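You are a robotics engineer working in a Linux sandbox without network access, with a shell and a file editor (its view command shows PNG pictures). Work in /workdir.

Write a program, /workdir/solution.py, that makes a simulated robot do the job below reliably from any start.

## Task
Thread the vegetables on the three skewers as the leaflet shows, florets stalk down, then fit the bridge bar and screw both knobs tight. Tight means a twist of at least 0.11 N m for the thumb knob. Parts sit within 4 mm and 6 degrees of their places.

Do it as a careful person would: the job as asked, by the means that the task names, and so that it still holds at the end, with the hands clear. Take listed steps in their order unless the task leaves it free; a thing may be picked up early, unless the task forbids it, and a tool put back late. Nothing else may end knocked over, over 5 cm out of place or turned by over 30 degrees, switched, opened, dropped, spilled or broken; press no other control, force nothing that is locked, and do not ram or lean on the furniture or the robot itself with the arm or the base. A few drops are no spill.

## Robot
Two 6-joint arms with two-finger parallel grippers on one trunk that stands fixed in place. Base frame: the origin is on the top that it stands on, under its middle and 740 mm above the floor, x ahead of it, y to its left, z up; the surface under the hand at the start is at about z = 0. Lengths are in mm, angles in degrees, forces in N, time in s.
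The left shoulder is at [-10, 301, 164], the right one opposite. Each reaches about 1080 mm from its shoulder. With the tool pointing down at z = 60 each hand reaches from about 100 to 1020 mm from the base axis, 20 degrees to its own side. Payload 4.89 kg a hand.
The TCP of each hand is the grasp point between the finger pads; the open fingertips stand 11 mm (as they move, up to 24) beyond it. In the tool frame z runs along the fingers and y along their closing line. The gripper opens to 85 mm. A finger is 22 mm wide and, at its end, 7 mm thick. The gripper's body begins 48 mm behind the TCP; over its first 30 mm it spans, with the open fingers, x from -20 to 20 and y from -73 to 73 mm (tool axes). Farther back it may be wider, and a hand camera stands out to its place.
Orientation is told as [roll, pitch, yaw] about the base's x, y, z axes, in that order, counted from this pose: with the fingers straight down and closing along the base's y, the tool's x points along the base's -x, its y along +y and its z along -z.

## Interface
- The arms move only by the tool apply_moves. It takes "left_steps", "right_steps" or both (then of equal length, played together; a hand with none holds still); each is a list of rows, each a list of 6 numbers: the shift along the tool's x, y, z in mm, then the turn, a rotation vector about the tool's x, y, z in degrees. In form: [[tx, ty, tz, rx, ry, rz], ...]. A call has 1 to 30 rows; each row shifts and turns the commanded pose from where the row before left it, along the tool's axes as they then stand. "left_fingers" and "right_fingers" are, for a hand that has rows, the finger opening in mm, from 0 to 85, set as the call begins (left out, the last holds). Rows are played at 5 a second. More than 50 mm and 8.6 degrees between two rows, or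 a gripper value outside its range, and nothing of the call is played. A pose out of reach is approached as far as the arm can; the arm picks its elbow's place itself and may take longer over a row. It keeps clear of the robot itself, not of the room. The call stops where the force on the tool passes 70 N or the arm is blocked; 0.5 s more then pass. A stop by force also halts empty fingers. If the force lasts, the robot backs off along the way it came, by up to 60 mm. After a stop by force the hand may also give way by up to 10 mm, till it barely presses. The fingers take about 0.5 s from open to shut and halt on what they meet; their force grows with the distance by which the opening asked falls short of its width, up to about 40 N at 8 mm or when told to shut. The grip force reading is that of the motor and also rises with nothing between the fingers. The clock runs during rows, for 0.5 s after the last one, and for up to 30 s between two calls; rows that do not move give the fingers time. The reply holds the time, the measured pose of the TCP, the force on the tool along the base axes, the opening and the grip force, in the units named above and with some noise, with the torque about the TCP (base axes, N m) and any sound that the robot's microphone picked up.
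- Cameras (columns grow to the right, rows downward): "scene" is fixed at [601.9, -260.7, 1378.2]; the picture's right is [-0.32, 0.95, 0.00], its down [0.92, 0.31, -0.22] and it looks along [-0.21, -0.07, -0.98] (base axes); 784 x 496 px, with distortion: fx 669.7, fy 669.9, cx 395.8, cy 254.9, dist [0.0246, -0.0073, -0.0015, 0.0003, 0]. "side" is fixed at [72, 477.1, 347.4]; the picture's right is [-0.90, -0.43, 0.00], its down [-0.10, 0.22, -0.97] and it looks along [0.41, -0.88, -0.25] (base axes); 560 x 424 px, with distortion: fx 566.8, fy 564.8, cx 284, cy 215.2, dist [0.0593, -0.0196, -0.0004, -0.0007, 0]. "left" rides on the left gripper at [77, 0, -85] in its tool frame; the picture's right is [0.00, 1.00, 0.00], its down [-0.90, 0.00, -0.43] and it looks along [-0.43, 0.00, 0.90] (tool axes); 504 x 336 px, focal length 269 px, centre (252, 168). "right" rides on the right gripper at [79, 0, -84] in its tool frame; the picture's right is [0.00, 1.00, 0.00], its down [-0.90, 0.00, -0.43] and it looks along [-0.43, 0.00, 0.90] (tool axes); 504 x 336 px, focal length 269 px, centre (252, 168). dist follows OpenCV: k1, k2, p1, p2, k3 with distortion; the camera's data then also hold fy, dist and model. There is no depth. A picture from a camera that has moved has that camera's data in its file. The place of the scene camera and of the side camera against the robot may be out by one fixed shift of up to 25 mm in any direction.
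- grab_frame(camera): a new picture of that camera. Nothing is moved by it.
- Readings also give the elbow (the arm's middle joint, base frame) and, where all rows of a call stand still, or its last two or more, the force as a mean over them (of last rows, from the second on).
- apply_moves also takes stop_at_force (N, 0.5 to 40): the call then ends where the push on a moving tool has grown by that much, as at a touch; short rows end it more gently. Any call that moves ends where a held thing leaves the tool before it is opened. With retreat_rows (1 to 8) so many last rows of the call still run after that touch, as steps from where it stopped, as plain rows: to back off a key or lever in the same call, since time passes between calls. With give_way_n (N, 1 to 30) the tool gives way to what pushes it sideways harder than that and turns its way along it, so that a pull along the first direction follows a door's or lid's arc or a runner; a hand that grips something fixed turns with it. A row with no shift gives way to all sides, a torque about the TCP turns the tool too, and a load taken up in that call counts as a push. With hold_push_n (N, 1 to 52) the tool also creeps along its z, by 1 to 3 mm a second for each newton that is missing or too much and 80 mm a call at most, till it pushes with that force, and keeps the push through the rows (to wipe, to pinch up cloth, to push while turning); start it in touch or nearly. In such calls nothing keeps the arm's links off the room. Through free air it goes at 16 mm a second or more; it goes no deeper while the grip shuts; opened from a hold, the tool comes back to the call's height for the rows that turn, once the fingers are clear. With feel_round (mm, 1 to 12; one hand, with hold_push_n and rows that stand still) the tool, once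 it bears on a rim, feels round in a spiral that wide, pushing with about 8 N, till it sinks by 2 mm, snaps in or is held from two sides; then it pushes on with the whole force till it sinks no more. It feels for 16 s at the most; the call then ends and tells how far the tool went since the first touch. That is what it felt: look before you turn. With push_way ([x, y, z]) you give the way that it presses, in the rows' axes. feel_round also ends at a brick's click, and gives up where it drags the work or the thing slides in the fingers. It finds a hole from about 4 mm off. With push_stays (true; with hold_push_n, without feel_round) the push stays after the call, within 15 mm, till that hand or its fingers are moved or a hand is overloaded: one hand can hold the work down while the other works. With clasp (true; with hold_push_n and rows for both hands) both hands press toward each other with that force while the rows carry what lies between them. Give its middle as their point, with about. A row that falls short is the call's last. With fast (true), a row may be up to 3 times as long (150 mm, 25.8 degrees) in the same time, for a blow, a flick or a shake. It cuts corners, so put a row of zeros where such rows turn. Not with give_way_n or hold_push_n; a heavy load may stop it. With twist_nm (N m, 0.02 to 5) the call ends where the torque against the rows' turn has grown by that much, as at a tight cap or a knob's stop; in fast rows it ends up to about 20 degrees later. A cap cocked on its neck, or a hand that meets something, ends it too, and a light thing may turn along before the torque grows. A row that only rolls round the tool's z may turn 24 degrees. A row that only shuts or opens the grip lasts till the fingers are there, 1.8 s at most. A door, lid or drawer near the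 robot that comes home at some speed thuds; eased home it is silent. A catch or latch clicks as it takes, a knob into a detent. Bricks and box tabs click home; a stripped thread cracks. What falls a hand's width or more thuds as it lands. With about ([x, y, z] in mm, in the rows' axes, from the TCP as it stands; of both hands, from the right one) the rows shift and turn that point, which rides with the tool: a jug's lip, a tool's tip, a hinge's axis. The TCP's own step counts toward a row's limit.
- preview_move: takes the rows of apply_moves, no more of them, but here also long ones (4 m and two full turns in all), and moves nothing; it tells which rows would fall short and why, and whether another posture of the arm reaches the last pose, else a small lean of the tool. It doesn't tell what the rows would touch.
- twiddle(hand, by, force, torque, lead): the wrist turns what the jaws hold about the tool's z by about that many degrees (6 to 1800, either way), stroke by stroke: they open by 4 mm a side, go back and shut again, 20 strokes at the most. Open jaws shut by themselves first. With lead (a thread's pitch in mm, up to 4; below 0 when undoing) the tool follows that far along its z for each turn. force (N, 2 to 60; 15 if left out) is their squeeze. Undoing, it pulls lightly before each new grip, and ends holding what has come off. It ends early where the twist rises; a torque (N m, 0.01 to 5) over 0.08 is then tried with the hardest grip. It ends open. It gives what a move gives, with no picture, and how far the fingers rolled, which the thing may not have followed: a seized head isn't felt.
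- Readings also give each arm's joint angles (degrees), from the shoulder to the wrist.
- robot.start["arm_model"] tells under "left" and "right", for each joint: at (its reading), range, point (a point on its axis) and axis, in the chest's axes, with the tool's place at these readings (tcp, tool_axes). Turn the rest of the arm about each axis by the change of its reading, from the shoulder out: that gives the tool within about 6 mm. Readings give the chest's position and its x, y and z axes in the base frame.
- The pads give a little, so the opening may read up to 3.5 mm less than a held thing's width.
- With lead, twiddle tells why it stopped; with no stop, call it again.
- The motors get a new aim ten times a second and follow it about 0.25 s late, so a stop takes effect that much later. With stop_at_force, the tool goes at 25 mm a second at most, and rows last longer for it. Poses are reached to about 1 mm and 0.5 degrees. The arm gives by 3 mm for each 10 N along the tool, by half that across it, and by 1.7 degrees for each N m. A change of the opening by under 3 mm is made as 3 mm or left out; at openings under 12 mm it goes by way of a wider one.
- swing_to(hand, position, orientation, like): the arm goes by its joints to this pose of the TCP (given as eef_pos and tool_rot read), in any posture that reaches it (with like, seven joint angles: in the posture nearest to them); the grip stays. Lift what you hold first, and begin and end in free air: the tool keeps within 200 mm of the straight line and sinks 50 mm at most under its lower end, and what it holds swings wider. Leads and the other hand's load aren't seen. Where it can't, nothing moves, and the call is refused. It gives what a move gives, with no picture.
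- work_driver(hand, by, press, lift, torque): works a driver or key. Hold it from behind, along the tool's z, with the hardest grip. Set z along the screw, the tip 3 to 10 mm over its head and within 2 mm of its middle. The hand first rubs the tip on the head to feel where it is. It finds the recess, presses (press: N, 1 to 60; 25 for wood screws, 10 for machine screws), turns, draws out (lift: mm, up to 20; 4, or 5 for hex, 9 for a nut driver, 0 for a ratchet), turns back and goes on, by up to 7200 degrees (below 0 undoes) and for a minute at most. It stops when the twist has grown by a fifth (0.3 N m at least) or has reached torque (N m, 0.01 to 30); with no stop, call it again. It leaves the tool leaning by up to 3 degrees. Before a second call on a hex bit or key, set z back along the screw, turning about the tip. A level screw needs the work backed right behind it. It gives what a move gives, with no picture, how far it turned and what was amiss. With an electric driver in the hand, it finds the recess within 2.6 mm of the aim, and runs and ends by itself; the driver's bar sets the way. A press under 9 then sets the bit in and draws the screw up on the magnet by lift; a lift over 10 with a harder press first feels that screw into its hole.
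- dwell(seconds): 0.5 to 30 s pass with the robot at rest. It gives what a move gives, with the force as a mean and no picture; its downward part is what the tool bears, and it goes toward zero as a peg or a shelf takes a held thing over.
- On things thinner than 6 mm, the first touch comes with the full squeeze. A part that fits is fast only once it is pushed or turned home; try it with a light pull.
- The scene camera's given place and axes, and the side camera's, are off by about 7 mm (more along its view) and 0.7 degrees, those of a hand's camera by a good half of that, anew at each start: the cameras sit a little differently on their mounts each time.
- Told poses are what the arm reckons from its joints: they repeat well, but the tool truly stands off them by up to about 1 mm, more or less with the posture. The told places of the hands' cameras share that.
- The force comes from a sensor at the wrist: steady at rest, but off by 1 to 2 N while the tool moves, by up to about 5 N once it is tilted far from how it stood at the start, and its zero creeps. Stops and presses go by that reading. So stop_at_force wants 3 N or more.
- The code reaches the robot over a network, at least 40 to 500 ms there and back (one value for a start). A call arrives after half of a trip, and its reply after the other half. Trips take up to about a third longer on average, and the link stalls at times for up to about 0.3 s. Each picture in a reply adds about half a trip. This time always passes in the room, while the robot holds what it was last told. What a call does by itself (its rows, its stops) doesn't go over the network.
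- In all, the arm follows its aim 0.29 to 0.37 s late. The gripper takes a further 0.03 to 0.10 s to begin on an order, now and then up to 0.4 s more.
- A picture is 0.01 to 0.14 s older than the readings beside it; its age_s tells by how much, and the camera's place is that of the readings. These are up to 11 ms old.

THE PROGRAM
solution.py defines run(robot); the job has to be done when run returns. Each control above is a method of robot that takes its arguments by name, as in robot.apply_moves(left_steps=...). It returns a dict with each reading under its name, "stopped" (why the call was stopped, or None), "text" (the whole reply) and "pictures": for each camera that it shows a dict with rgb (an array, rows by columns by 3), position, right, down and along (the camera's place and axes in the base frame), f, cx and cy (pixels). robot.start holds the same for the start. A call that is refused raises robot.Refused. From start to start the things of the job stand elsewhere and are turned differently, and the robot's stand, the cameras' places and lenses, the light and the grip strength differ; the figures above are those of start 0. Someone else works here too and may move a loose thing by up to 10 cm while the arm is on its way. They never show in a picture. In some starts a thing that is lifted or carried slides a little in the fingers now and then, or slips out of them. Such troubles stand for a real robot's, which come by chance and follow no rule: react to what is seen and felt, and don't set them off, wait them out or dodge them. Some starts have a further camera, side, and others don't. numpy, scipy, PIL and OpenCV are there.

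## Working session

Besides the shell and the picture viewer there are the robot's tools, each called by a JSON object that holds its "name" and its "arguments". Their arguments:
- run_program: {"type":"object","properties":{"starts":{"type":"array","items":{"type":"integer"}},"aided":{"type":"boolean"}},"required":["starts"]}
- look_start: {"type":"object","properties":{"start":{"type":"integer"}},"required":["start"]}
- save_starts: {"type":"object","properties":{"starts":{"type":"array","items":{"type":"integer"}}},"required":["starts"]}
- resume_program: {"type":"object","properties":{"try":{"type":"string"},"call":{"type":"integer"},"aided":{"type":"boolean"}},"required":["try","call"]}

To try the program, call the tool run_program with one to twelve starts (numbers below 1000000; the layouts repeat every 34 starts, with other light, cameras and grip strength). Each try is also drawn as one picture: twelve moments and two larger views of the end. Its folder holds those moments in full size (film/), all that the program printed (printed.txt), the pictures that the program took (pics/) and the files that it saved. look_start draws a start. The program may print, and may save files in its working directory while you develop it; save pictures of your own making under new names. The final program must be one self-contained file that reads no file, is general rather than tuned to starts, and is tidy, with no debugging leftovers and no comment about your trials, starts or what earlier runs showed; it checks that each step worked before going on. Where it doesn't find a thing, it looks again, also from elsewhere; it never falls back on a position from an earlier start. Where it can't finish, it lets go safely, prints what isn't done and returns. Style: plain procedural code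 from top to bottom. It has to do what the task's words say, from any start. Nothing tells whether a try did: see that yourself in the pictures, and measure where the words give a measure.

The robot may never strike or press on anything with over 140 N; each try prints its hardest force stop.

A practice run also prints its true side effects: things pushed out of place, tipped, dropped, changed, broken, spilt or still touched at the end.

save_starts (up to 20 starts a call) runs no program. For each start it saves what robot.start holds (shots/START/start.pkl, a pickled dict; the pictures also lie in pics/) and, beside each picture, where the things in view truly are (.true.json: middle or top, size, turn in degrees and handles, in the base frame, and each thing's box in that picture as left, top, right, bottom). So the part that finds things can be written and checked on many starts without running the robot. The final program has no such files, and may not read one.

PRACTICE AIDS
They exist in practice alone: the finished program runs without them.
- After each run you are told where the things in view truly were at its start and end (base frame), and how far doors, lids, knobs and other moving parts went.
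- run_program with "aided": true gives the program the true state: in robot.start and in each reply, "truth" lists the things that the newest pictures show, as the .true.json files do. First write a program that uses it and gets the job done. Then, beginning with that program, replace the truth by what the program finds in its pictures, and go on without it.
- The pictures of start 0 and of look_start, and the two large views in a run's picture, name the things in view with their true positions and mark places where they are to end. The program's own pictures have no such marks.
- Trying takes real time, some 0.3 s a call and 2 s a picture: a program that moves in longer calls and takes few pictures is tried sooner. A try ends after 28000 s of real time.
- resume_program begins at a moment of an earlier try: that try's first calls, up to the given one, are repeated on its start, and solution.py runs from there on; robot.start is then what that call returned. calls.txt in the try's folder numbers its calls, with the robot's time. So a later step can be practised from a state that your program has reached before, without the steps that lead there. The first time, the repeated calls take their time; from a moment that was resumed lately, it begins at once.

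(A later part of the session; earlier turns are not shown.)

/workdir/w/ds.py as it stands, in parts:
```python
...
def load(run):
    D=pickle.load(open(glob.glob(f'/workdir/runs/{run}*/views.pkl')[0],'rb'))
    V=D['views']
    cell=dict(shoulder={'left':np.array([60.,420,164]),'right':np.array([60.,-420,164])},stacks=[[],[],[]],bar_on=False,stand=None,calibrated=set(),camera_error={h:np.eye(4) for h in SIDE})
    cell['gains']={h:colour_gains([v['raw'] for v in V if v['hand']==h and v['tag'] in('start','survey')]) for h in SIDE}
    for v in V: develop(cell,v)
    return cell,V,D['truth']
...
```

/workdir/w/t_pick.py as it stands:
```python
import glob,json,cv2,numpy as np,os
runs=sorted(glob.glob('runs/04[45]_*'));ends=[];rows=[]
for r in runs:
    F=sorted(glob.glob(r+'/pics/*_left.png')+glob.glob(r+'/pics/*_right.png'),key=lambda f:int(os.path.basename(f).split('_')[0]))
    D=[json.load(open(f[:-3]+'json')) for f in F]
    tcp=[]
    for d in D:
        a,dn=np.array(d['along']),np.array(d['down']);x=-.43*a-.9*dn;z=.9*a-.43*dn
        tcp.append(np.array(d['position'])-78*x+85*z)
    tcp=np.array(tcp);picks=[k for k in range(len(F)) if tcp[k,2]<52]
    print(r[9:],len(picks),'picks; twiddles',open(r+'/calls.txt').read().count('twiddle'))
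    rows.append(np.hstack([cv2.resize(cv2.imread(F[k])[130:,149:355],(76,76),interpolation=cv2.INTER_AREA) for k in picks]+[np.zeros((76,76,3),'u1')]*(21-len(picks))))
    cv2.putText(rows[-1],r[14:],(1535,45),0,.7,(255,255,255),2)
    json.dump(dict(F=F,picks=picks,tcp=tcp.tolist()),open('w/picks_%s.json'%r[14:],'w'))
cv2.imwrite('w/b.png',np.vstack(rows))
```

View /workdir/w/a.png

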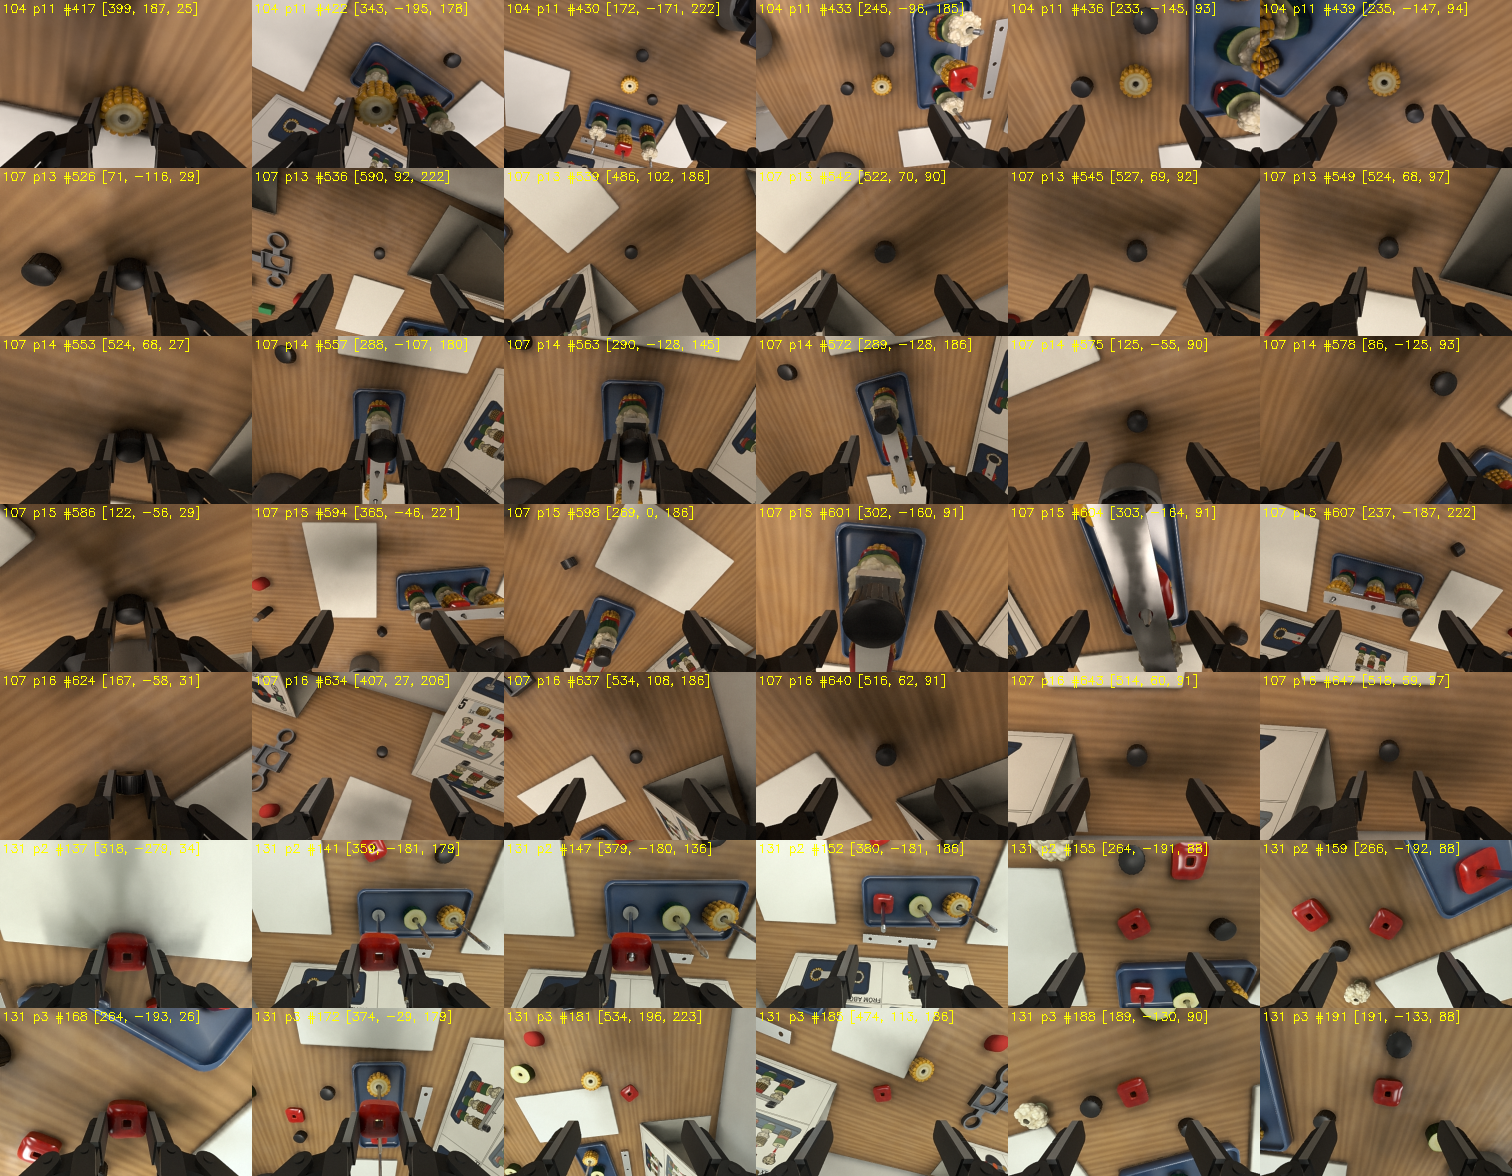

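View /workdir/w/b.png

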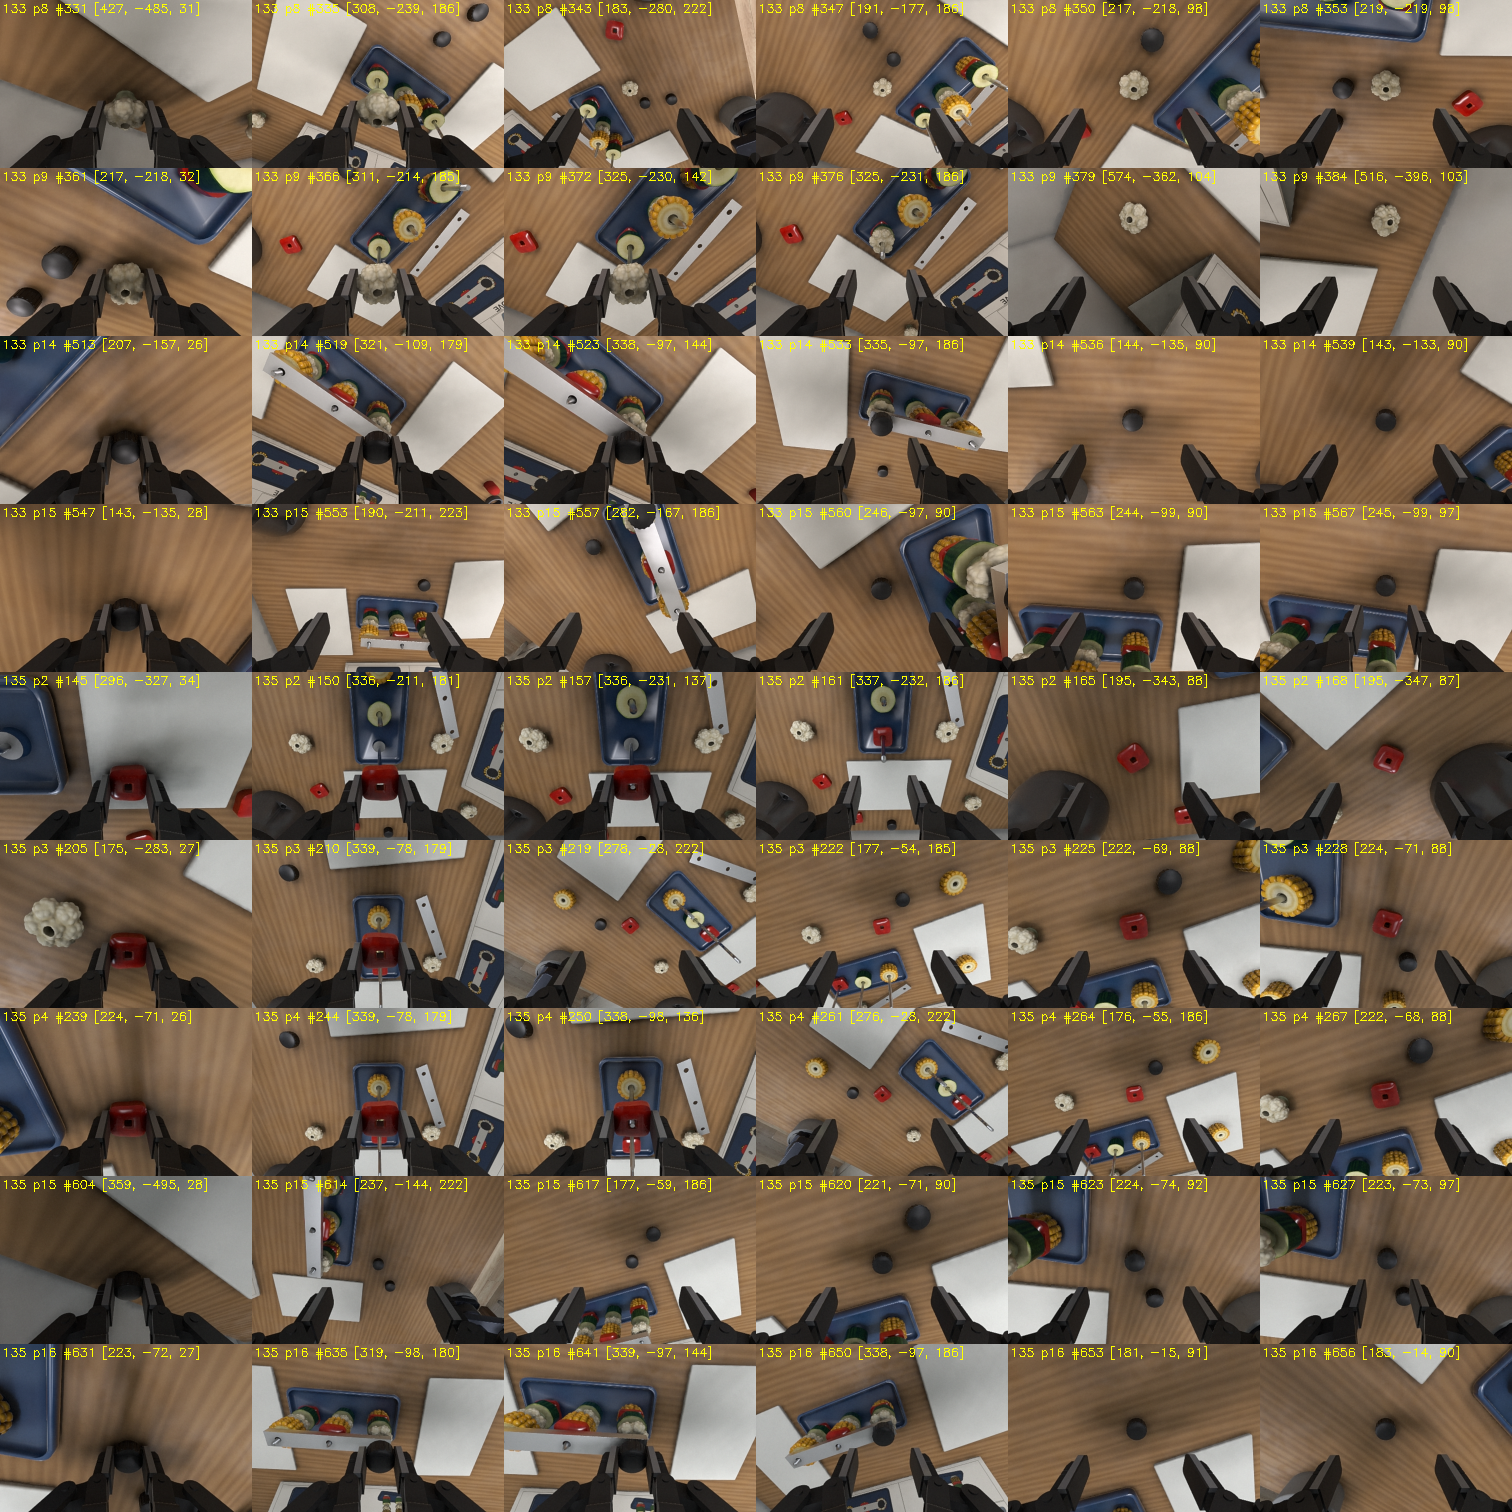

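```bash
cd /workdir; cat > w/t1.py <<'E'
import json,cv2,numpy as np,os,glob
for s,ks in (('107',[13,15,16]),('133',[15]),('135',[15])):
    d=json.load(open(f'w/picks_{s}.json'));C=[l.split() for l in open(glob.glob(f'runs/04[45]_start{s}/calls.txt')[0])]
    G=[i for i,c in enumerate(C) if c[-1]=='grab_frame'];F=[f for f in d['F'] if not os.path.basename(f).startswith('000')]
    for k in ks:
        j=F.index(d['F'][d['picks'][k]]);print(s,k,len(G)==len(F),' '.join(c[-1][0] for c in C[G[j]:G[j+1]+1]))
ims=[]
for r in sorted(glob.glob('runs/04[45]_*')):
    d=json.load(open('w/picks_%s.json'%r[14:]));k=max(i for i in range(len(d['F'])) if d['tcp'][i][2]>180 and i>d['picks'][-1]-12 and i<d['picks'][-1] or i==d['picks'][-1]+3)
    ims.append(cv2.resize(cv2.imread(d['F'][k])[20:270,102:402],(300,250)));cv2.putText(ims[-1],r[14:],(2,16),0,.6,(0,255,255),2)
cv2.imwrite('w/a.png',np.vstack([np.hstack(ims[:5]),np.hstack(ims[5:])]))
E
python w/t1.py
```

```text
107 13 True g a p a a a a p a g
107 15 True g a p a p a p a g
107 16 True g a p a a a a p a g
133 15 True g a p a p a g
135 15 True g a p a a a a p a g
```

View /workdir/w/a.png

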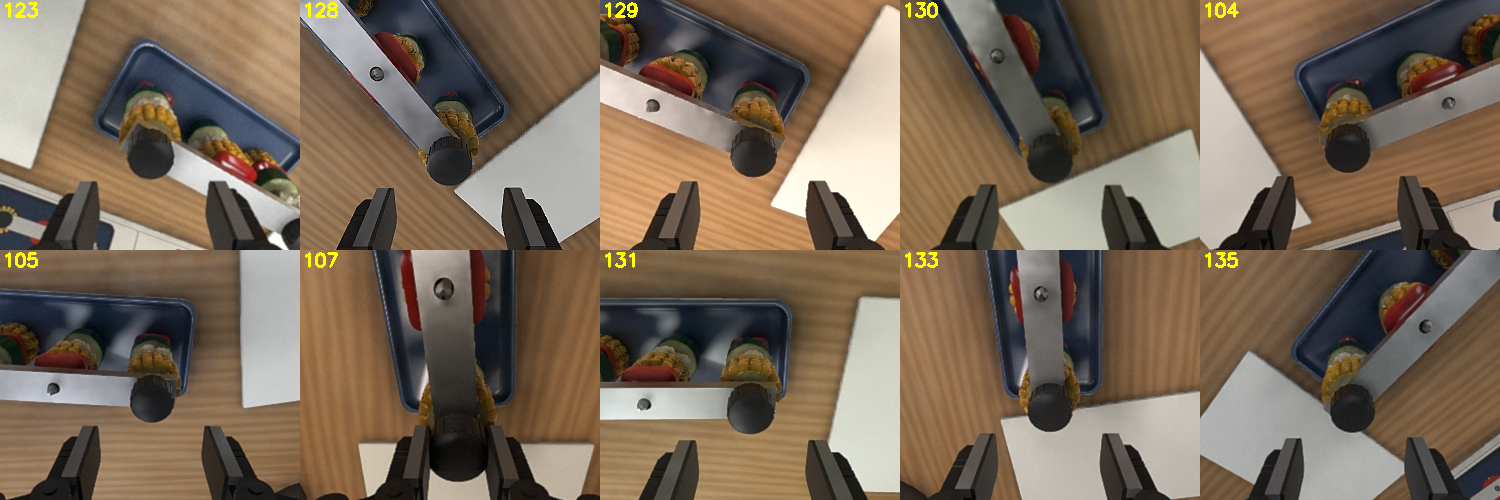

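{"name": "run_program", "arguments": {"starts": [211,216,218,236,204,205,214,227,210,217,224,234]}}

```text
start 211: the program ran to its end; ended at 1694 s after 734 calls; force stops 0; side effects: none; picture: runs/046_start211/film.png
truly, at the start (base frame, mm): roasting stand middle [350.0, -244.0, 62.0], turned -95.0 degrees; corn cob round middle [174.0, 92.0, 16.0], turned -104.0 degrees; pepper square middle [176.0, -141.0, 6.0], turned 123.0 degrees; courgette round middle [246.0, -226.0, 10.0], turned -166.0 degrees; cored floret middle [467.0, -495.0, 24.0], turned -115.0 degrees; courgette round middle [217.0, -346.0, 10.0], turned 75.0 degrees; cored floret middle [396.0, -480.0, 24.0], turned -156.0 degrees; corn cob round middle [260.0, 9.0, 19.0], turned -80.0 degrees; pepper square middle [148.0, -545.0, 6.0], turned 172.0 degrees; pepper square middle [465.0, -335.0, 6.0], turned 77.0 degrees; courgette round middle [347.0, -45.0, 18.0], turned -85.0 degrees; cored floret middle [401.0, -582.0, 16.0], turned -104.0 degrees; corn cob round middle [586.0, 58.0, 11.0], turned 135.0 degrees; bridge bar middle [469.0, -190.0, 5.0], turned -78.0 degrees; thumb knob middle [193.0, -421.0, 9.0], turned 91.0 degrees; thumb knob middle [257.0, -138.0, 9.0], turned -133.0 degrees
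truly, at the end (base frame, mm): roasting stand middle [346.0, -245.0, 62.0], turned -95.0 degrees; corn cob round middle [347.0, -244.0, 79.0], turned 179.0 degrees; pepper square middle [353.0, -178.0, 44.0], turned 174.0 degrees; courgette round middle [346.0, -245.0, 26.0], turned -63.0 degrees; cored floret middle [347.0, -244.0, 52.0], turned 105.0 degrees; courgette round middle [340.0, -310.0, 38.0], turned -53.0 degrees; cored floret middle [341.0, -309.0, 64.0], turned 99.0 degrees; corn cob round middle [352.0, -178.0, 27.0], turned 13.0 degrees; pepper square middle [346.0, -244.0, 96.0], turned -174.0 degrees; pepper square middle [340.0, -309.0, 22.0], turned -95.0 degrees; courgette round middle [351.0, -179.0, 60.0], turned -4.0 degrees; cored floret middle [352.0, -178.0, 86.0], turned -36.0 degrees; corn cob round middle [340.0, -311.0, 91.0], turned -141.0 degrees; bridge bar middle [346.0, -244.0, 107.0], turned -95.0 degrees; thumb knob middle [341.0, -310.0, 120.0], turned -132.0 degrees; thumb knob middle [352.0, -179.0, 120.0], turned -149.0 degrees
Done: all threaded, the bar is on and both knobs are tight.

start 216: the simulator could not run this start; take another

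start 218: the program ran to its end; ended at 1792 s after 796 calls; force stops 0; side effects: none; picture: runs/046_start218/film.png
truly, at the start (base frame, mm): roasting stand middle [361.0, -255.0, 62.0], turned -86.0 degrees; corn cob round middle [419.0, -96.0, 19.0], turned 61.0 degrees; pepper square middle [151.0, -506.0, 6.0], turned 114.0 degrees; courgette round middle [484.0, -149.0, 10.0], turned 177.0 degrees; cored floret middle [263.0, -268.0, 16.0], turned 15.0 degrees; courgette round middle [135.0, 40.0, 10.0], turned 51.0 degrees; cored floret middle [194.0, -336.0, 16.0], turned -99.0 degrees; corn cob round middle [207.0, -63.0, 11.0], turned 157.0 degrees; pepper square middle [416.0, -501.0, 14.0], turned -55.0 degrees; pepper square middle [365.0, -599.0, 6.0], turned 34.0 degrees; courgette round middle [494.0, 57.0, 14.0], turned -37.0 degrees; cored floret middle [547.0, -531.0, 16.0], turned 126.0 degrees; corn cob round middle [418.0, 135.0, 11.0], turned -37.0 degrees; bridge bar middle [451.0, -285.0, 5.0], turned 88.0 degrees; thumb knob middle [203.0, -202.0, 9.0], turned 66.0 degrees; thumb knob middle [136.0, -179.0, 9.0], turned 112.0 degrees
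truly, at the end (base frame, mm): roasting stand middle [357.0, -256.0, 62.0], turned -86.0 degrees; corn cob round middle [352.0, -190.0, 27.0], turned 133.0 degrees; pepper square middle [353.0, -192.0, 44.0], turned -176.0 degrees; courgette round middle [356.0, -257.0, 26.0], turned -82.0 degrees; cored floret middle [357.0, -257.0, 52.0], turned -95.0 degrees; courgette round middle [353.0, -190.0, 60.0], turned 147.0 degrees; cored floret middle [362.0, -323.0, 64.0], turned 43.0 degrees; corn cob round middle [356.0, -256.0, 79.0], turned -107.0 degrees; pepper square middle [362.0, -323.0, 22.0], turned -178.0 degrees; pepper square middle [356.0, -257.0, 96.0], turned 95.0 degrees; courgette round middle [362.0, -323.0, 38.0], turned -150.0 degrees; cored floret middle [353.0, -191.0, 86.0], turned -60.0 degrees; corn cob round middle [360.0, -322.0, 91.0], turned 49.0 degrees; bridge bar middle [357.0, -255.0, 107.0], turned 94.0 degrees; thumb knob middle [361.0, -322.0, 120.0], turned 142.0 degrees; thumb knob middle [353.0, -190.0, 120.0], turned 122.0 degrees
Done: all threaded, the bar is on and both knobs are tight.

start 236: the program ran to its end; ended at 1568 s after 680 calls; force stops 0; side effects: none; picture: runs/046_start236/film.png
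truly, at the start (base frame, mm): roasting stand middle [353.0, -146.0, 62.0], turned -89.0 degrees; corn cob round middle [236.0, -50.0, 11.0], turned -85.0 degrees; pepper square middle [246.0, -475.0, 6.0], turned -155.0 degrees; courgette round middle [469.0, 260.0, 10.0], turned 37.0 degrees; cored floret middle [485.0, -287.0, 24.0], turned 75.0 degrees; courgette round middle [336.0, 10.0, 17.0], turned -169.0 degrees; cored floret middle [490.0, -192.0, 16.0], turned -10.0 degrees; corn cob round middle [183.0, 80.0, 11.0], turned -44.0 degrees; pepper square middle [471.0, -388.0, 14.0], turned -72.0 degrees; pepper square middle [367.0, -297.0, 14.0], turned 34.0 degrees; courgette round middle [347.0, 217.0, 10.0], turned 141.0 degrees; cored floret middle [164.0, -215.0, 16.0], turned -35.0 degrees; corn cob round middle [407.0, 132.0, 19.0], turned 93.0 degrees; bridge bar middle [460.0, -115.0, 5.0], turned -108.0 degrees; thumb knob middle [142.0, -22.0, 9.0], turned 70.0 degrees; thumb knob middle [222.0, -166.0, 9.0], turned 89.0 degrees
truly, at the end (base frame, mm): roasting stand middle [350.0, -145.0, 62.0], turned -89.0 degrees; corn cob round middle [349.0, -79.0, 27.0], turned 178.0 degrees; pepper square middle [350.0, -145.0, 96.0], turned 89.0 degrees; courgette round middle [349.0, -78.0, 60.0], turned -51.0 degrees; cored floret middle [351.0, -210.0, 64.0], turned 161.0 degrees; courgette round middle [351.0, -145.0, 26.0], turned -110.0 degrees; cored floret middle [350.0, -145.0, 52.0], turned 131.0 degrees; corn cob round middle [350.0, -211.0, 91.0], turned -135.0 degrees; pepper square middle [350.0, -80.0, 44.0], turned 2.0 degrees; pepper square middle [351.0, -210.0, 22.0], turned -88.0 degrees; courgette round middle [351.0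, -210.0, 38.0], turned -130.0 degrees; cored floret middle [349.0, -79.0, 86.0], turned 6.0 degrees; corn cob round middle [350.0, -145.0, 79.0], turned 8.0 degrees; bridge bar middle [350.0, -145.0, 107.0], turned -90.0 degrees; thumb knob middle [351.0, -211.0, 120.0], turned 135.0 degrees; thumb knob middle [350.0, -79.0, 120.0], turned -95.0 degrees
Done: all threaded, the bar is on and both knobs are tight.

start 204: the simulator could not run this start; take another

start 205: the program ran to its end; ended at 1542 s after 645 calls; force stops 0; side effects: none; picture: runs/046_start205/film.png
truly, at the start (base frame, mm): roasting stand middle [361.0, -169.0, 62.0], turned -88.0 degrees; corn cob round middle [162.0, -53.0, 11.0], turned -95.0 degrees; pepper square middle [156.0, -260.0, 6.0], turned 37.0 degrees; courgette round middle [439.0, 77.0, 18.0], turned 124.0 degrees; cored floret middle [245.0, -207.0, 16.0], turned -128.0 degrees; courgette round middle [224.0, -127.0, 10.0], turned 131.0 degrees; cored floret middle [439.0, -434.0, 24.0], turned 95.0 degrees; corn cob round middle [445.0, 226.0, 11.0], turned 177.0 degrees; pepper square middle [256.0, -427.0, 14.0], turned 178.0 degrees; pepper square middle [203.0, -341.0, 6.0], turned 9.0 degrees; courgette round middle [463.0, -36.0, 17.0], turned -24.0 degrees; cored floret middle [566.0, -439.0, 16.0], turned -9.0 degrees; corn cob round middle [305.0, 201.0, 11.0], turned -14.0 degrees; bridge bar middle [477.0, -125.0, 5.0], turned -93.0 degrees; thumb knob middle [158.0, 13.0, 9.0], turned 50.0 degrees; thumb knob middle [205.0, -415.0, 9.0], turned -102.0 degrees
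truly, at the end (base frame, mm): roasting stand middle [361.0, -166.0, 62.0], turned -89.0 degrees; corn cob round middle [359.0, -101.0, 27.0], turned -13.0 degrees; pepper square middle [359.0, -99.0, 44.0], turned -90.0 degrees; courgette round middle [360.0, -101.0, 60.0], turned -141.0 degrees; cored floret middle [361.0, -167.0, 52.0], turned 89.0 degrees; courgette round middle [363.0, -231.0, 38.0], turned 38.0 degrees; cored floret middle [362.0, -232.0, 64.0], turned -53.0 degrees; corn cob round middle [361.0, -166.0, 79.0], turned -87.0 degrees; pepper square middle [361.0, -166.0, 96.0], turned 92.0 degrees; pepper square middle [362.0, -232.0, 22.0], turned 89.0 degrees; courgette round middle [361.0, -165.0, 26.0], turned -107.0 degrees; cored floret middle [360.0, -100.0, 86.0], turned 95.0 degrees; corn cob round middle [363.0, -231.0, 91.0], turned -107.0 degrees; bridge bar middle [362.0, -167.0, 107.0], turned 92.0 degrees; thumb knob middle [363.0, -232.0, 120.0], turned -61.0 degrees; thumb knob middle [359.0, -100.0, 120.0], turned -38.0 degrees
Done: all threaded, the bar is on and both knobs are tight.

start 214: the program ran to its end; ended at 1726 s after 766 calls; force stops 0; side effects: none; picture: runs/046_start214/film.png
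truly, at the start (base frame, mm): roasting stand middle [385.0, -553.0, 62.0], turned 90.0 degrees; corn cob round middle [328.0, -392.0, 19.0], turned -132.0 degrees; pepper square middle [296.0, -727.0, 14.0], turned -90.0 degrees; courgette round middle [124.0, -262.0, 10.0], turned -150.0 degrees; cored floret middle [186.0, -495.0, 16.0], turned -92.0 degrees; courgette round middle [537.0, -170.0, 10.0], turned 97.0 degrees; cored floret middle [113.0, -785.0, 16.0], turned -115.0 degrees; corn cob round middle [257.0, -451.0, 11.0], turned -168.0 degrees; pepper square middle [655.0, -773.0, 6.0], turned -10.0 degrees; pepper square middle [291.0, -882.0, 6.0], turned -155.0 degrees; courgette round middle [316.0, -273.0, 18.0], turned 10.0 degrees; cored floret middle [186.0, -840.0, 16.0], turned 22.0 degrees; corn cob round middle [357.0, -187.0, 11.0], turned 132.0 degrees; bridge bar middle [471.0, -550.0, 5.0], turned -93.0 degrees; thumb knob middle [202.0, -608.0, 9.0], turned 66.0 degrees; thumb knob middle [256.0, -631.0, 9.0], turned -57.0 degrees
truly, at the end (base frame, mm): roasting stand middle [381.0, -552.0, 62.0], turned 90.0 degrees; corn cob round middle [382.0, -487.0, 27.0], turned -39.0 degrees; pepper square middle [381.0, -618.0, 22.0], turned -8.0 degrees; courgette round middle [382.0, -487.0, 60.0], turned 19.0 degrees; cored floret middle [382.0, -552.0, 52.0], turned 14.0 degrees; courgette round middle [381.0, -553.0, 26.0], turned -180.0 degrees; cored floret middle [382.0, -485.0, 86.0], turned -33.0 degrees; corn cob round middle [381.0, -553.0, 79.0], turned 104.0 degrees; pepper square middle [381.0, -551.0, 96.0], turned -91.0 degrees; pepper square middle [381.0, -486.0, 44.0], turned -81.0 degrees; courgette round middle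 [381.0, -617.0, 38.0], turned -94.0 degrees; cored floret middle [381.0, -617.0, 64.0], turned -99.0 degrees; corn cob round middle [380.0, -618.0, 91.0], turned -33.0 degrees; bridge bar middle [381.0, -552.0, 107.0], turned -90.0 degrees; thumb knob middle [381.0, -618.0, 120.0], turned -66.0 degrees; thumb knob middle [382.0, -486.0, 120.0], turned 119.0 degrees
Done: all threaded, the bar is on and both knobs are tight.

start 227: the simulator could not run this start; take another

start 210: the program ran to its end; ended at 1497 s after 636 calls; force stops 0; side effects: none; picture: runs/046_start210/film.png
truly, at the start (base frame, mm): roasting stand middle [382.0, -125.0, 62.0], turned -85.0 degrees; corn cob round middle [114.0, -104.0, 11.0], turned 63.0 degrees; pepper square middle [462.0, -491.0, 6.0], turned 28.0 degrees; courgette round middle [623.0, 116.0, 10.0], turned 113.0 degrees; cored floret middle [466.0, -279.0, 17.0], turned 153.0 degrees; courgette round middle [280.0, 3.0, 16.0], turned -72.0 degrees; cored floret middle [261.0, -470.0, 17.0], turned 152.0 degrees; corn cob round middle [214.0, 118.0, 11.0], turned 112.0 degrees; pepper square middle [306.0, -348.0, 14.0], turned 18.0 degrees; pepper square middle [129.0, -265.0, 6.0], turned -90.0 degrees; courgette round middle [262.0, -65.0, 10.0], turned 57.0 degrees; cored floret middle [393.0, -312.0, 24.0], turned -142.0 degrees; corn cob round middle [453.0, 166.0, 18.0], turned 68.0 degrees; bridge bar middle [473.0, -128.0, 5.0], turned -87.0 degrees; thumb knob middle [282.0, -217.0, 9.0], turned 106.0 degrees; thumb knob middle [360.0, -481.0, 9.0], turned 14.0 degrees
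truly, at the end (base frame, mm): roasting stand middle [380.0, -124.0, 62.0], turned -85.0 degrees; corn cob round middle [381.0, -124.0, 79.0], turned 151.0 degrees; pepper square middle [379.0, -124.0, 96.0], turned 95.0 degrees; courgette round middle [374.0, -58.0, 60.0], turned -178.0 degrees; cored floret middle [385.0, -190.0, 64.0], turned 67.0 degrees; courgette round middle [385.0, -189.0, 38.0], turned 32.0 degrees; cored floret middle [375.0, -57.0, 86.0], turned 74.0 degrees; corn cob round middle [386.0, -190.0, 91.0], turned -156.0 degrees; pepper square middle [386.0, -189.0, 22.0], turned 95.0 degrees; pepper square middle [374.0, -57.0, 44.0], turned -180.0 degrees; courgette round middle [380.0, -123.0, 26.0], turned -45.0 degrees; cored floret middle [380.0, -123.0, 52.0], turned -45.0 degrees; corn cob round middle [374.0, -57.0, 27.0], turned -50.0 degrees; bridge bar middle [380.0, -123.0, 107.0], turned -85.0 degrees; thumb knob middle [375.0, -58.0, 120.0], turned 109.0 degrees; thumb knob middle [385.0, -189.0, 120.0], turned 32.0 degrees
Done: all threaded, the bar is on and both knobs are tight.

start 217: the program ran to its end; ended at 1794 s after 885 calls; force stops 0; side effects: none; picture: runs/046_start217/film.png
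truly, at the start (base frame, mm): roasting stand middle [368.0, -540.0, 62.0], turned -90.0 degrees; corn cob round middle [184.0, -210.0, 17.0], turned 146.0 degrees; pepper square middle [147.0, -608.0, 6.0], turned 156.0 degrees; courgette round middle [223.0, -358.0, 18.0], turned -135.0 degrees; cored floret middle [389.0, -762.0, 24.0], turned -84.0 degrees; courgette round middle [218.0, -290.0, 18.0], turned -122.0 degrees; cored floret middle [99.0, -779.0, 16.0], turned -80.0 degrees; corn cob round middle [527.0, -260.0, 11.0], turned 2.0 degrees; pepper square middle [269.0, -568.0, 6.0], turned 19.0 degrees; pepper square middle [222.0, -662.0, 6.0], turned 11.0 degrees; courgette round middle [469.0, -413.0, 10.0], turned -66.0 degrees; cored floret middle [489.0, -811.0, 24.0], turned 147.0 degrees; corn cob round middle [327.0, -380.0, 16.0], turned -176.0 degrees; bridge bar middle [468.0, -566.0, 5.0], turned -87.0 degrees; thumb knob middle [231.0, -488.0, 9.0], turned -54.0 degrees; thumb knob middle [210.0, -789.0, 9.0], turned 179.0 degrees
truly, at the end (base frame, mm): roasting stand middle [366.0, -537.0, 62.0], turned -91.0 degrees; corn cob round middle [364.0, -603.0, 91.0], turned 55.0 degrees; pepper square middle [367.0, -470.0, 44.0], turned 179.0 degrees; courgette round middle [365.0, -603.0, 38.0], turned -20.0 degrees; cored floret middle [367.0, -538.0, 52.0], turned -178.0 degrees; courgette round middle [367.0, -472.0, 60.0], turned -125.0 degrees; cored floret middle [368.0, -471.0, 86.0], turned 93.0 degrees; corn cob round middle [367.0, -536.0, 79.0], turned -87.0 degrees; pepper square middle [364.0, -602.0, 22.0], turned -93.0 degrees; pepper square middle [366.0, -536.0, 96.0], turned -91.0 degrees; courgette round middle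 [366.0, -537.0, 26.0], turned -179.0 degrees; cored floret middle [365.0, -602.0, 64.0], turned 46.0 degrees; corn cob round middle [367.0, -471.0, 27.0], turned 66.0 degrees; bridge bar middle [366.0, -536.0, 107.0], turned -91.0 degrees; thumb knob middle [365.0, -603.0, 120.0], turned -23.0 degrees; thumb knob middle [368.0, -471.0, 120.0], turned 151.0 degrees
Done: all threaded, the bar is on and both knobs are tight.

start 224: the program ran to its end; ended at 1612 s after 671 calls; force stops 0; side effects: none; picture: runs/046_start224/film.png
truly, at the start (base frame, mm): roasting stand middle [368.0, -540.0, 62.0], turned -90.0 degrees; corn cob round middle [431.0, -263.0, 19.0], turned -155.0 degrees; pepper square middle [189.0, -557.0, 6.0], turned 98.0 degrees; courgette round middle [459.0, -425.0, 10.0], turned -22.0 degrees; cored floret middle [119.0, -786.0, 16.0], turned -42.0 degrees; courgette round middle [425.0, -136.0, 10.0], turned -171.0 degrees; cored floret middle [129.0, -678.0, 16.0], turned -23.0 degrees; corn cob round middle [432.0, -338.0, 19.0], turned 36.0 degrees; pepper square middle [201.0, -835.0, 6.0], turned 160.0 degrees; pepper square middle [208.0, -628.0, 6.0], turned -67.0 degrees; courgette round middle [350.0, -337.0, 18.0], turned 116.0 degrees; cored floret middle [274.0, -558.0, 16.0], turned -70.0 degrees; corn cob round middle [209.0, -374.0, 17.0], turned 112.0 degrees; bridge bar middle [459.0, -553.0, 5.0], turned -89.0 degrees; thumb knob middle [210.0, -493.0, 9.0], turned 34.0 degrees; thumb knob middle [198.0, -699.0, 9.0], turned -7.0 degrees
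truly, at the end (base frame, mm): roasting stand middle [365.0, -536.0, 62.0], turned -90.0 degrees; corn cob round middle [366.0, -601.0, 91.0], turned -69.0 degrees; pepper square middle [366.0, -601.0, 22.0], turned 179.0 degrees; courgette round middle [365.0, -535.0, 26.0], turned -129.0 degrees; cored floret middle [366.0, -470.0, 86.0], turned -120.0 degrees; courgette round middle [365.0, -469.0, 60.0], turned 94.0 degrees; cored floret middle [365.0, -601.0, 64.0], turned -96.0 degrees; corn cob round middle [365.0, -535.0, 79.0], turned 123.0 degrees; pepper square middle [365.0, -535.0, 96.0], turned 180.0 degrees; pepper square middle [365.0, -470.0, 44.0], turned 179.0 degrees; courgette round middle [366.0, -602.0, 38.0], turned 17.0 degrees; cored floret middle [365.0, -537.0, 52.0], turned -170.0 degrees; corn cob round middle [365.0, -469.0, 27.0], turned -162.0 degrees; bridge bar middle [364.0, -537.0, 107.0], turned -90.0 degrees; thumb knob middle [365.0, -602.0, 120.0], turned -149.0 degrees; thumb knob middle [365.0, -470.0, 120.0], turned -31.0 degrees
Done: all threaded, the bar is on and both knobs are tight.

start 234: the simulator could not run this start; take another
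```

```bash
cd /workdir; ls -d runs/046*; for s in 216 204 227 234; do ls -la runs/046_start$s 2>&1 | head -8; done; md5sum solution.py; sed -i "s#runs/04\[45\]_\*#runs/046_*/calls.txt#; s#^runs=sorted(glob.glob(\('[^']*'\)))#runs=[os.path.dirname(f) for f in sorted(glob.glob(\1))]#; s#21-len#24-len#; s#1535,45#1765,45#" w/t_pick.py; python w/t_pick.py; python - <<'E'
import json,glob,os
for r in sorted(glob.glob('runs/046_*/calls.txt')):
    s=r[14:17];d=json.load(open(f'w/picks_{s}.json'));C=[l.split() for l in open(r)]
    G=[i for i,c in enumerate(C) if c[-1]=='grab_frame'];F=[f for f in d['F'] if not os.path.basename(f).startswith('000')];o=[]
    for k,p in enumerate(d['picks']):
        j=F.index(d['F'][p]);z=[round(t[2]) for t in d['tcp'][p+1:p+4]]
        if max(z[:3])>200: o.append((k,''.join(c[-1][0] for c in C[G[j]:G[j+2]+1]),z))
    print(s,len(G)==len(F),o)
E
```

```text
runs/046_start204
runs/046_start205
runs/046_start210
runs/046_start211
runs/046_start214
runs/046_start216
runs/046_start217
runs/046_start218
runs/046_start224
runs/046_start227
runs/046_start234
runs/046_start236
total 104
drwxr-xr-x  4 agent agent  4096 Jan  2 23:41 .
drwxr-xr-x 97 agent agent  4096 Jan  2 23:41 ..
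drwxr-xr-x  2 agent agent  4096 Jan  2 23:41 .link
drwxr-xr-x  2 agent agent  4096 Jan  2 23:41 pics
-rw-r--r--  1 agent agent     0 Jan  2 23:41 printed.txt
-rw-r--r--  1 agent agent 88009 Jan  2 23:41 solution.py
total 148
drwxr-xr-x  4 agent agent  4096 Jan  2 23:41 .
drwxr-xr-x 97 agent agent  4096 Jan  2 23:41 ..
drwxr-xr-x  2 agent agent 36864 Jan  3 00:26 .link
drwxr-xr-x  2 agent agent 12288 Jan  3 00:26 pics
-rw-r--r--  1 agent agent     0 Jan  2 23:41 printed.txt
-rw-r--r--  1 agent agent 88009 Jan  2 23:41 solution.py
total 104
drwxr-xr-x  4 agent agent  4096 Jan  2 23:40 .
drwxr-xr-x 97 agent agent  4096 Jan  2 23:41 ..
drwxr-xr-x  2 agent agent  4096 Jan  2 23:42 .link
drwxr-xr-x  2 agent agent  4096 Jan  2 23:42 pics
-rw-r--r--  1 agent agent     0 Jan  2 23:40 printed.txt
-rw-r--r--  1 agent agent 88009 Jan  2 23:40 solution.py
total 192
drwxr-xr-x  4 agent agent  4096 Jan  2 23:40 .
drwxr-xr-x 97 agent agent  4096 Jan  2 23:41 ..
drwxr-xr-x  2 agent agent 69632 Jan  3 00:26 .link
drwxr-xr-x  2 agent agent 20480 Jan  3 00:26 pics
-rw-r--r--  1 agent agent     0 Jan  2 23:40 printed.txt
-rw-r--r--  1 agent agent 88009 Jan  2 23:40 solution.py
82ff9624be2c62cb16552712cfa5b1a2  solution.py
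start205 16 picks; twiddles 8
start210 17 picks; twiddles 7
start211 16 picks; twiddles 8
start214 17 picks; twiddles 8
start217 16 picks; twiddles 7
start218 15 picks; twiddles 8
start224 16 picks; twiddles 7
start236 16 picks; twiddles 8
205 True [(13, 'gapaaaapagpag', [222, 186, 91])]
210 True [(9, 'gapaaaapagpag', [213, 176, 103]), (15, 'gapaaaapagpag', [222, 186, 90])]
211 True [(13, 'gapaaaapagpag', [222, 185, 89])]
214 True [(5, 'gapapagpag', [222, 186, 91]), (12, 'gapagpaaaapag', [177, 222, 186])]
217 True [(13, 'gapaaaapagpag', [223, 185, 89])]
218 True []
224 True [(13, 'gapaaaapagpag', [222, 186, 89])]
236 True [(14, 'gapaaaapagpag', [222, 186, 90])]
```

View /workdir/w/b.png

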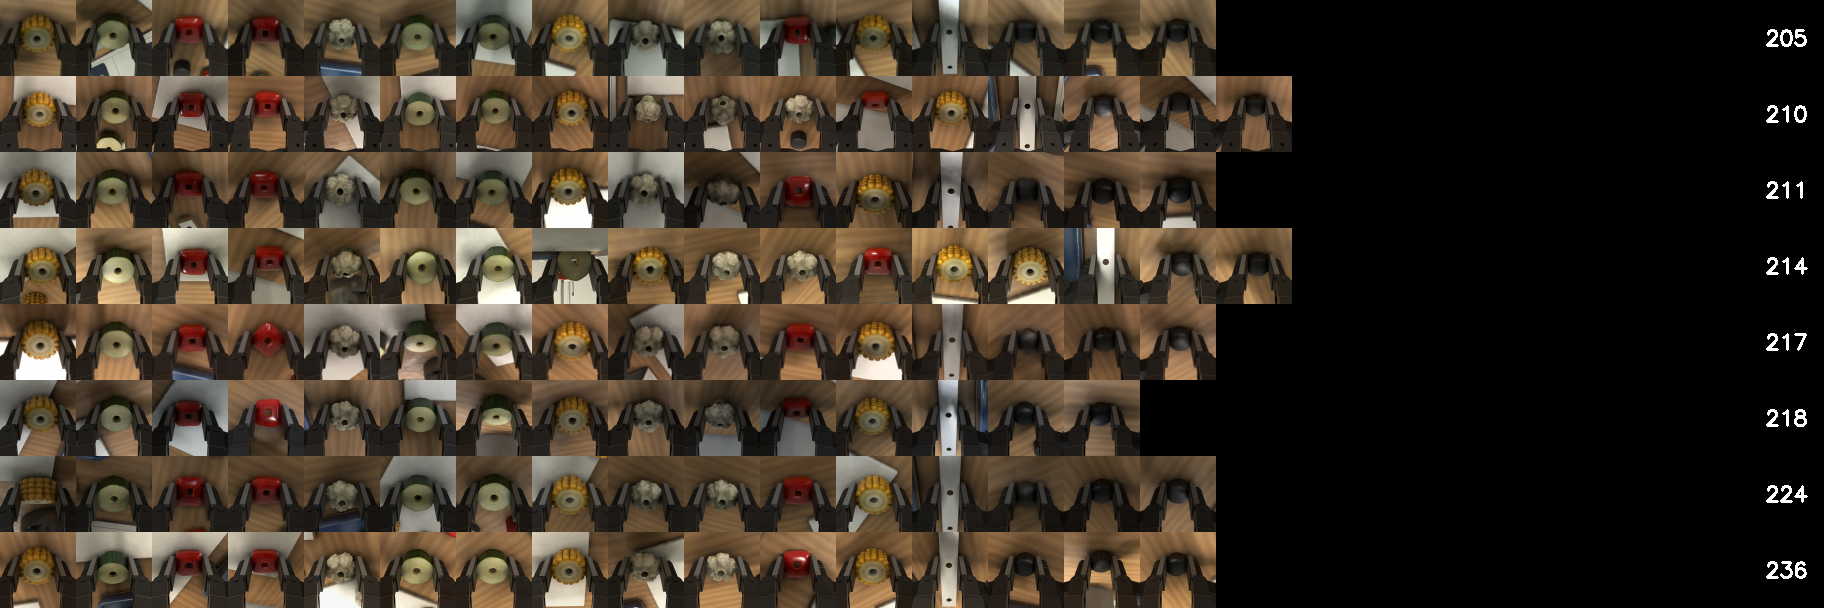

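```bash
cd /workdir; python - <<'E'
import glob,os,cv2,numpy as np,time
ims=[]
for s in(216,227,204,234):
    F=sorted(glob.glob(f'runs/046_start{s}/pics/*.png'),key=lambda f:int(os.path.basename(f).split('_')[0]))
    print(s,len(F),F[-1:] and (os.path.basename(F[-1]),time.strftime('%T',time.gmtime(os.path.getmtime(F[-1])))))
    ims.append(cv2.resize(cv2.imread(F[-1]),(378,252)) if F else np.zeros((252,378,3),'u1'))
cv2.imwrite('w/a.png',np.hstack(ims))
E
```

```text
216 18 ('052_left.png', '00:00:00')
227 21 ('065_left.png', '00:00:00')
204 162 ('726_left.png', '00:00:00')
234 258 ('1137_right.png', '00:00:00')
```

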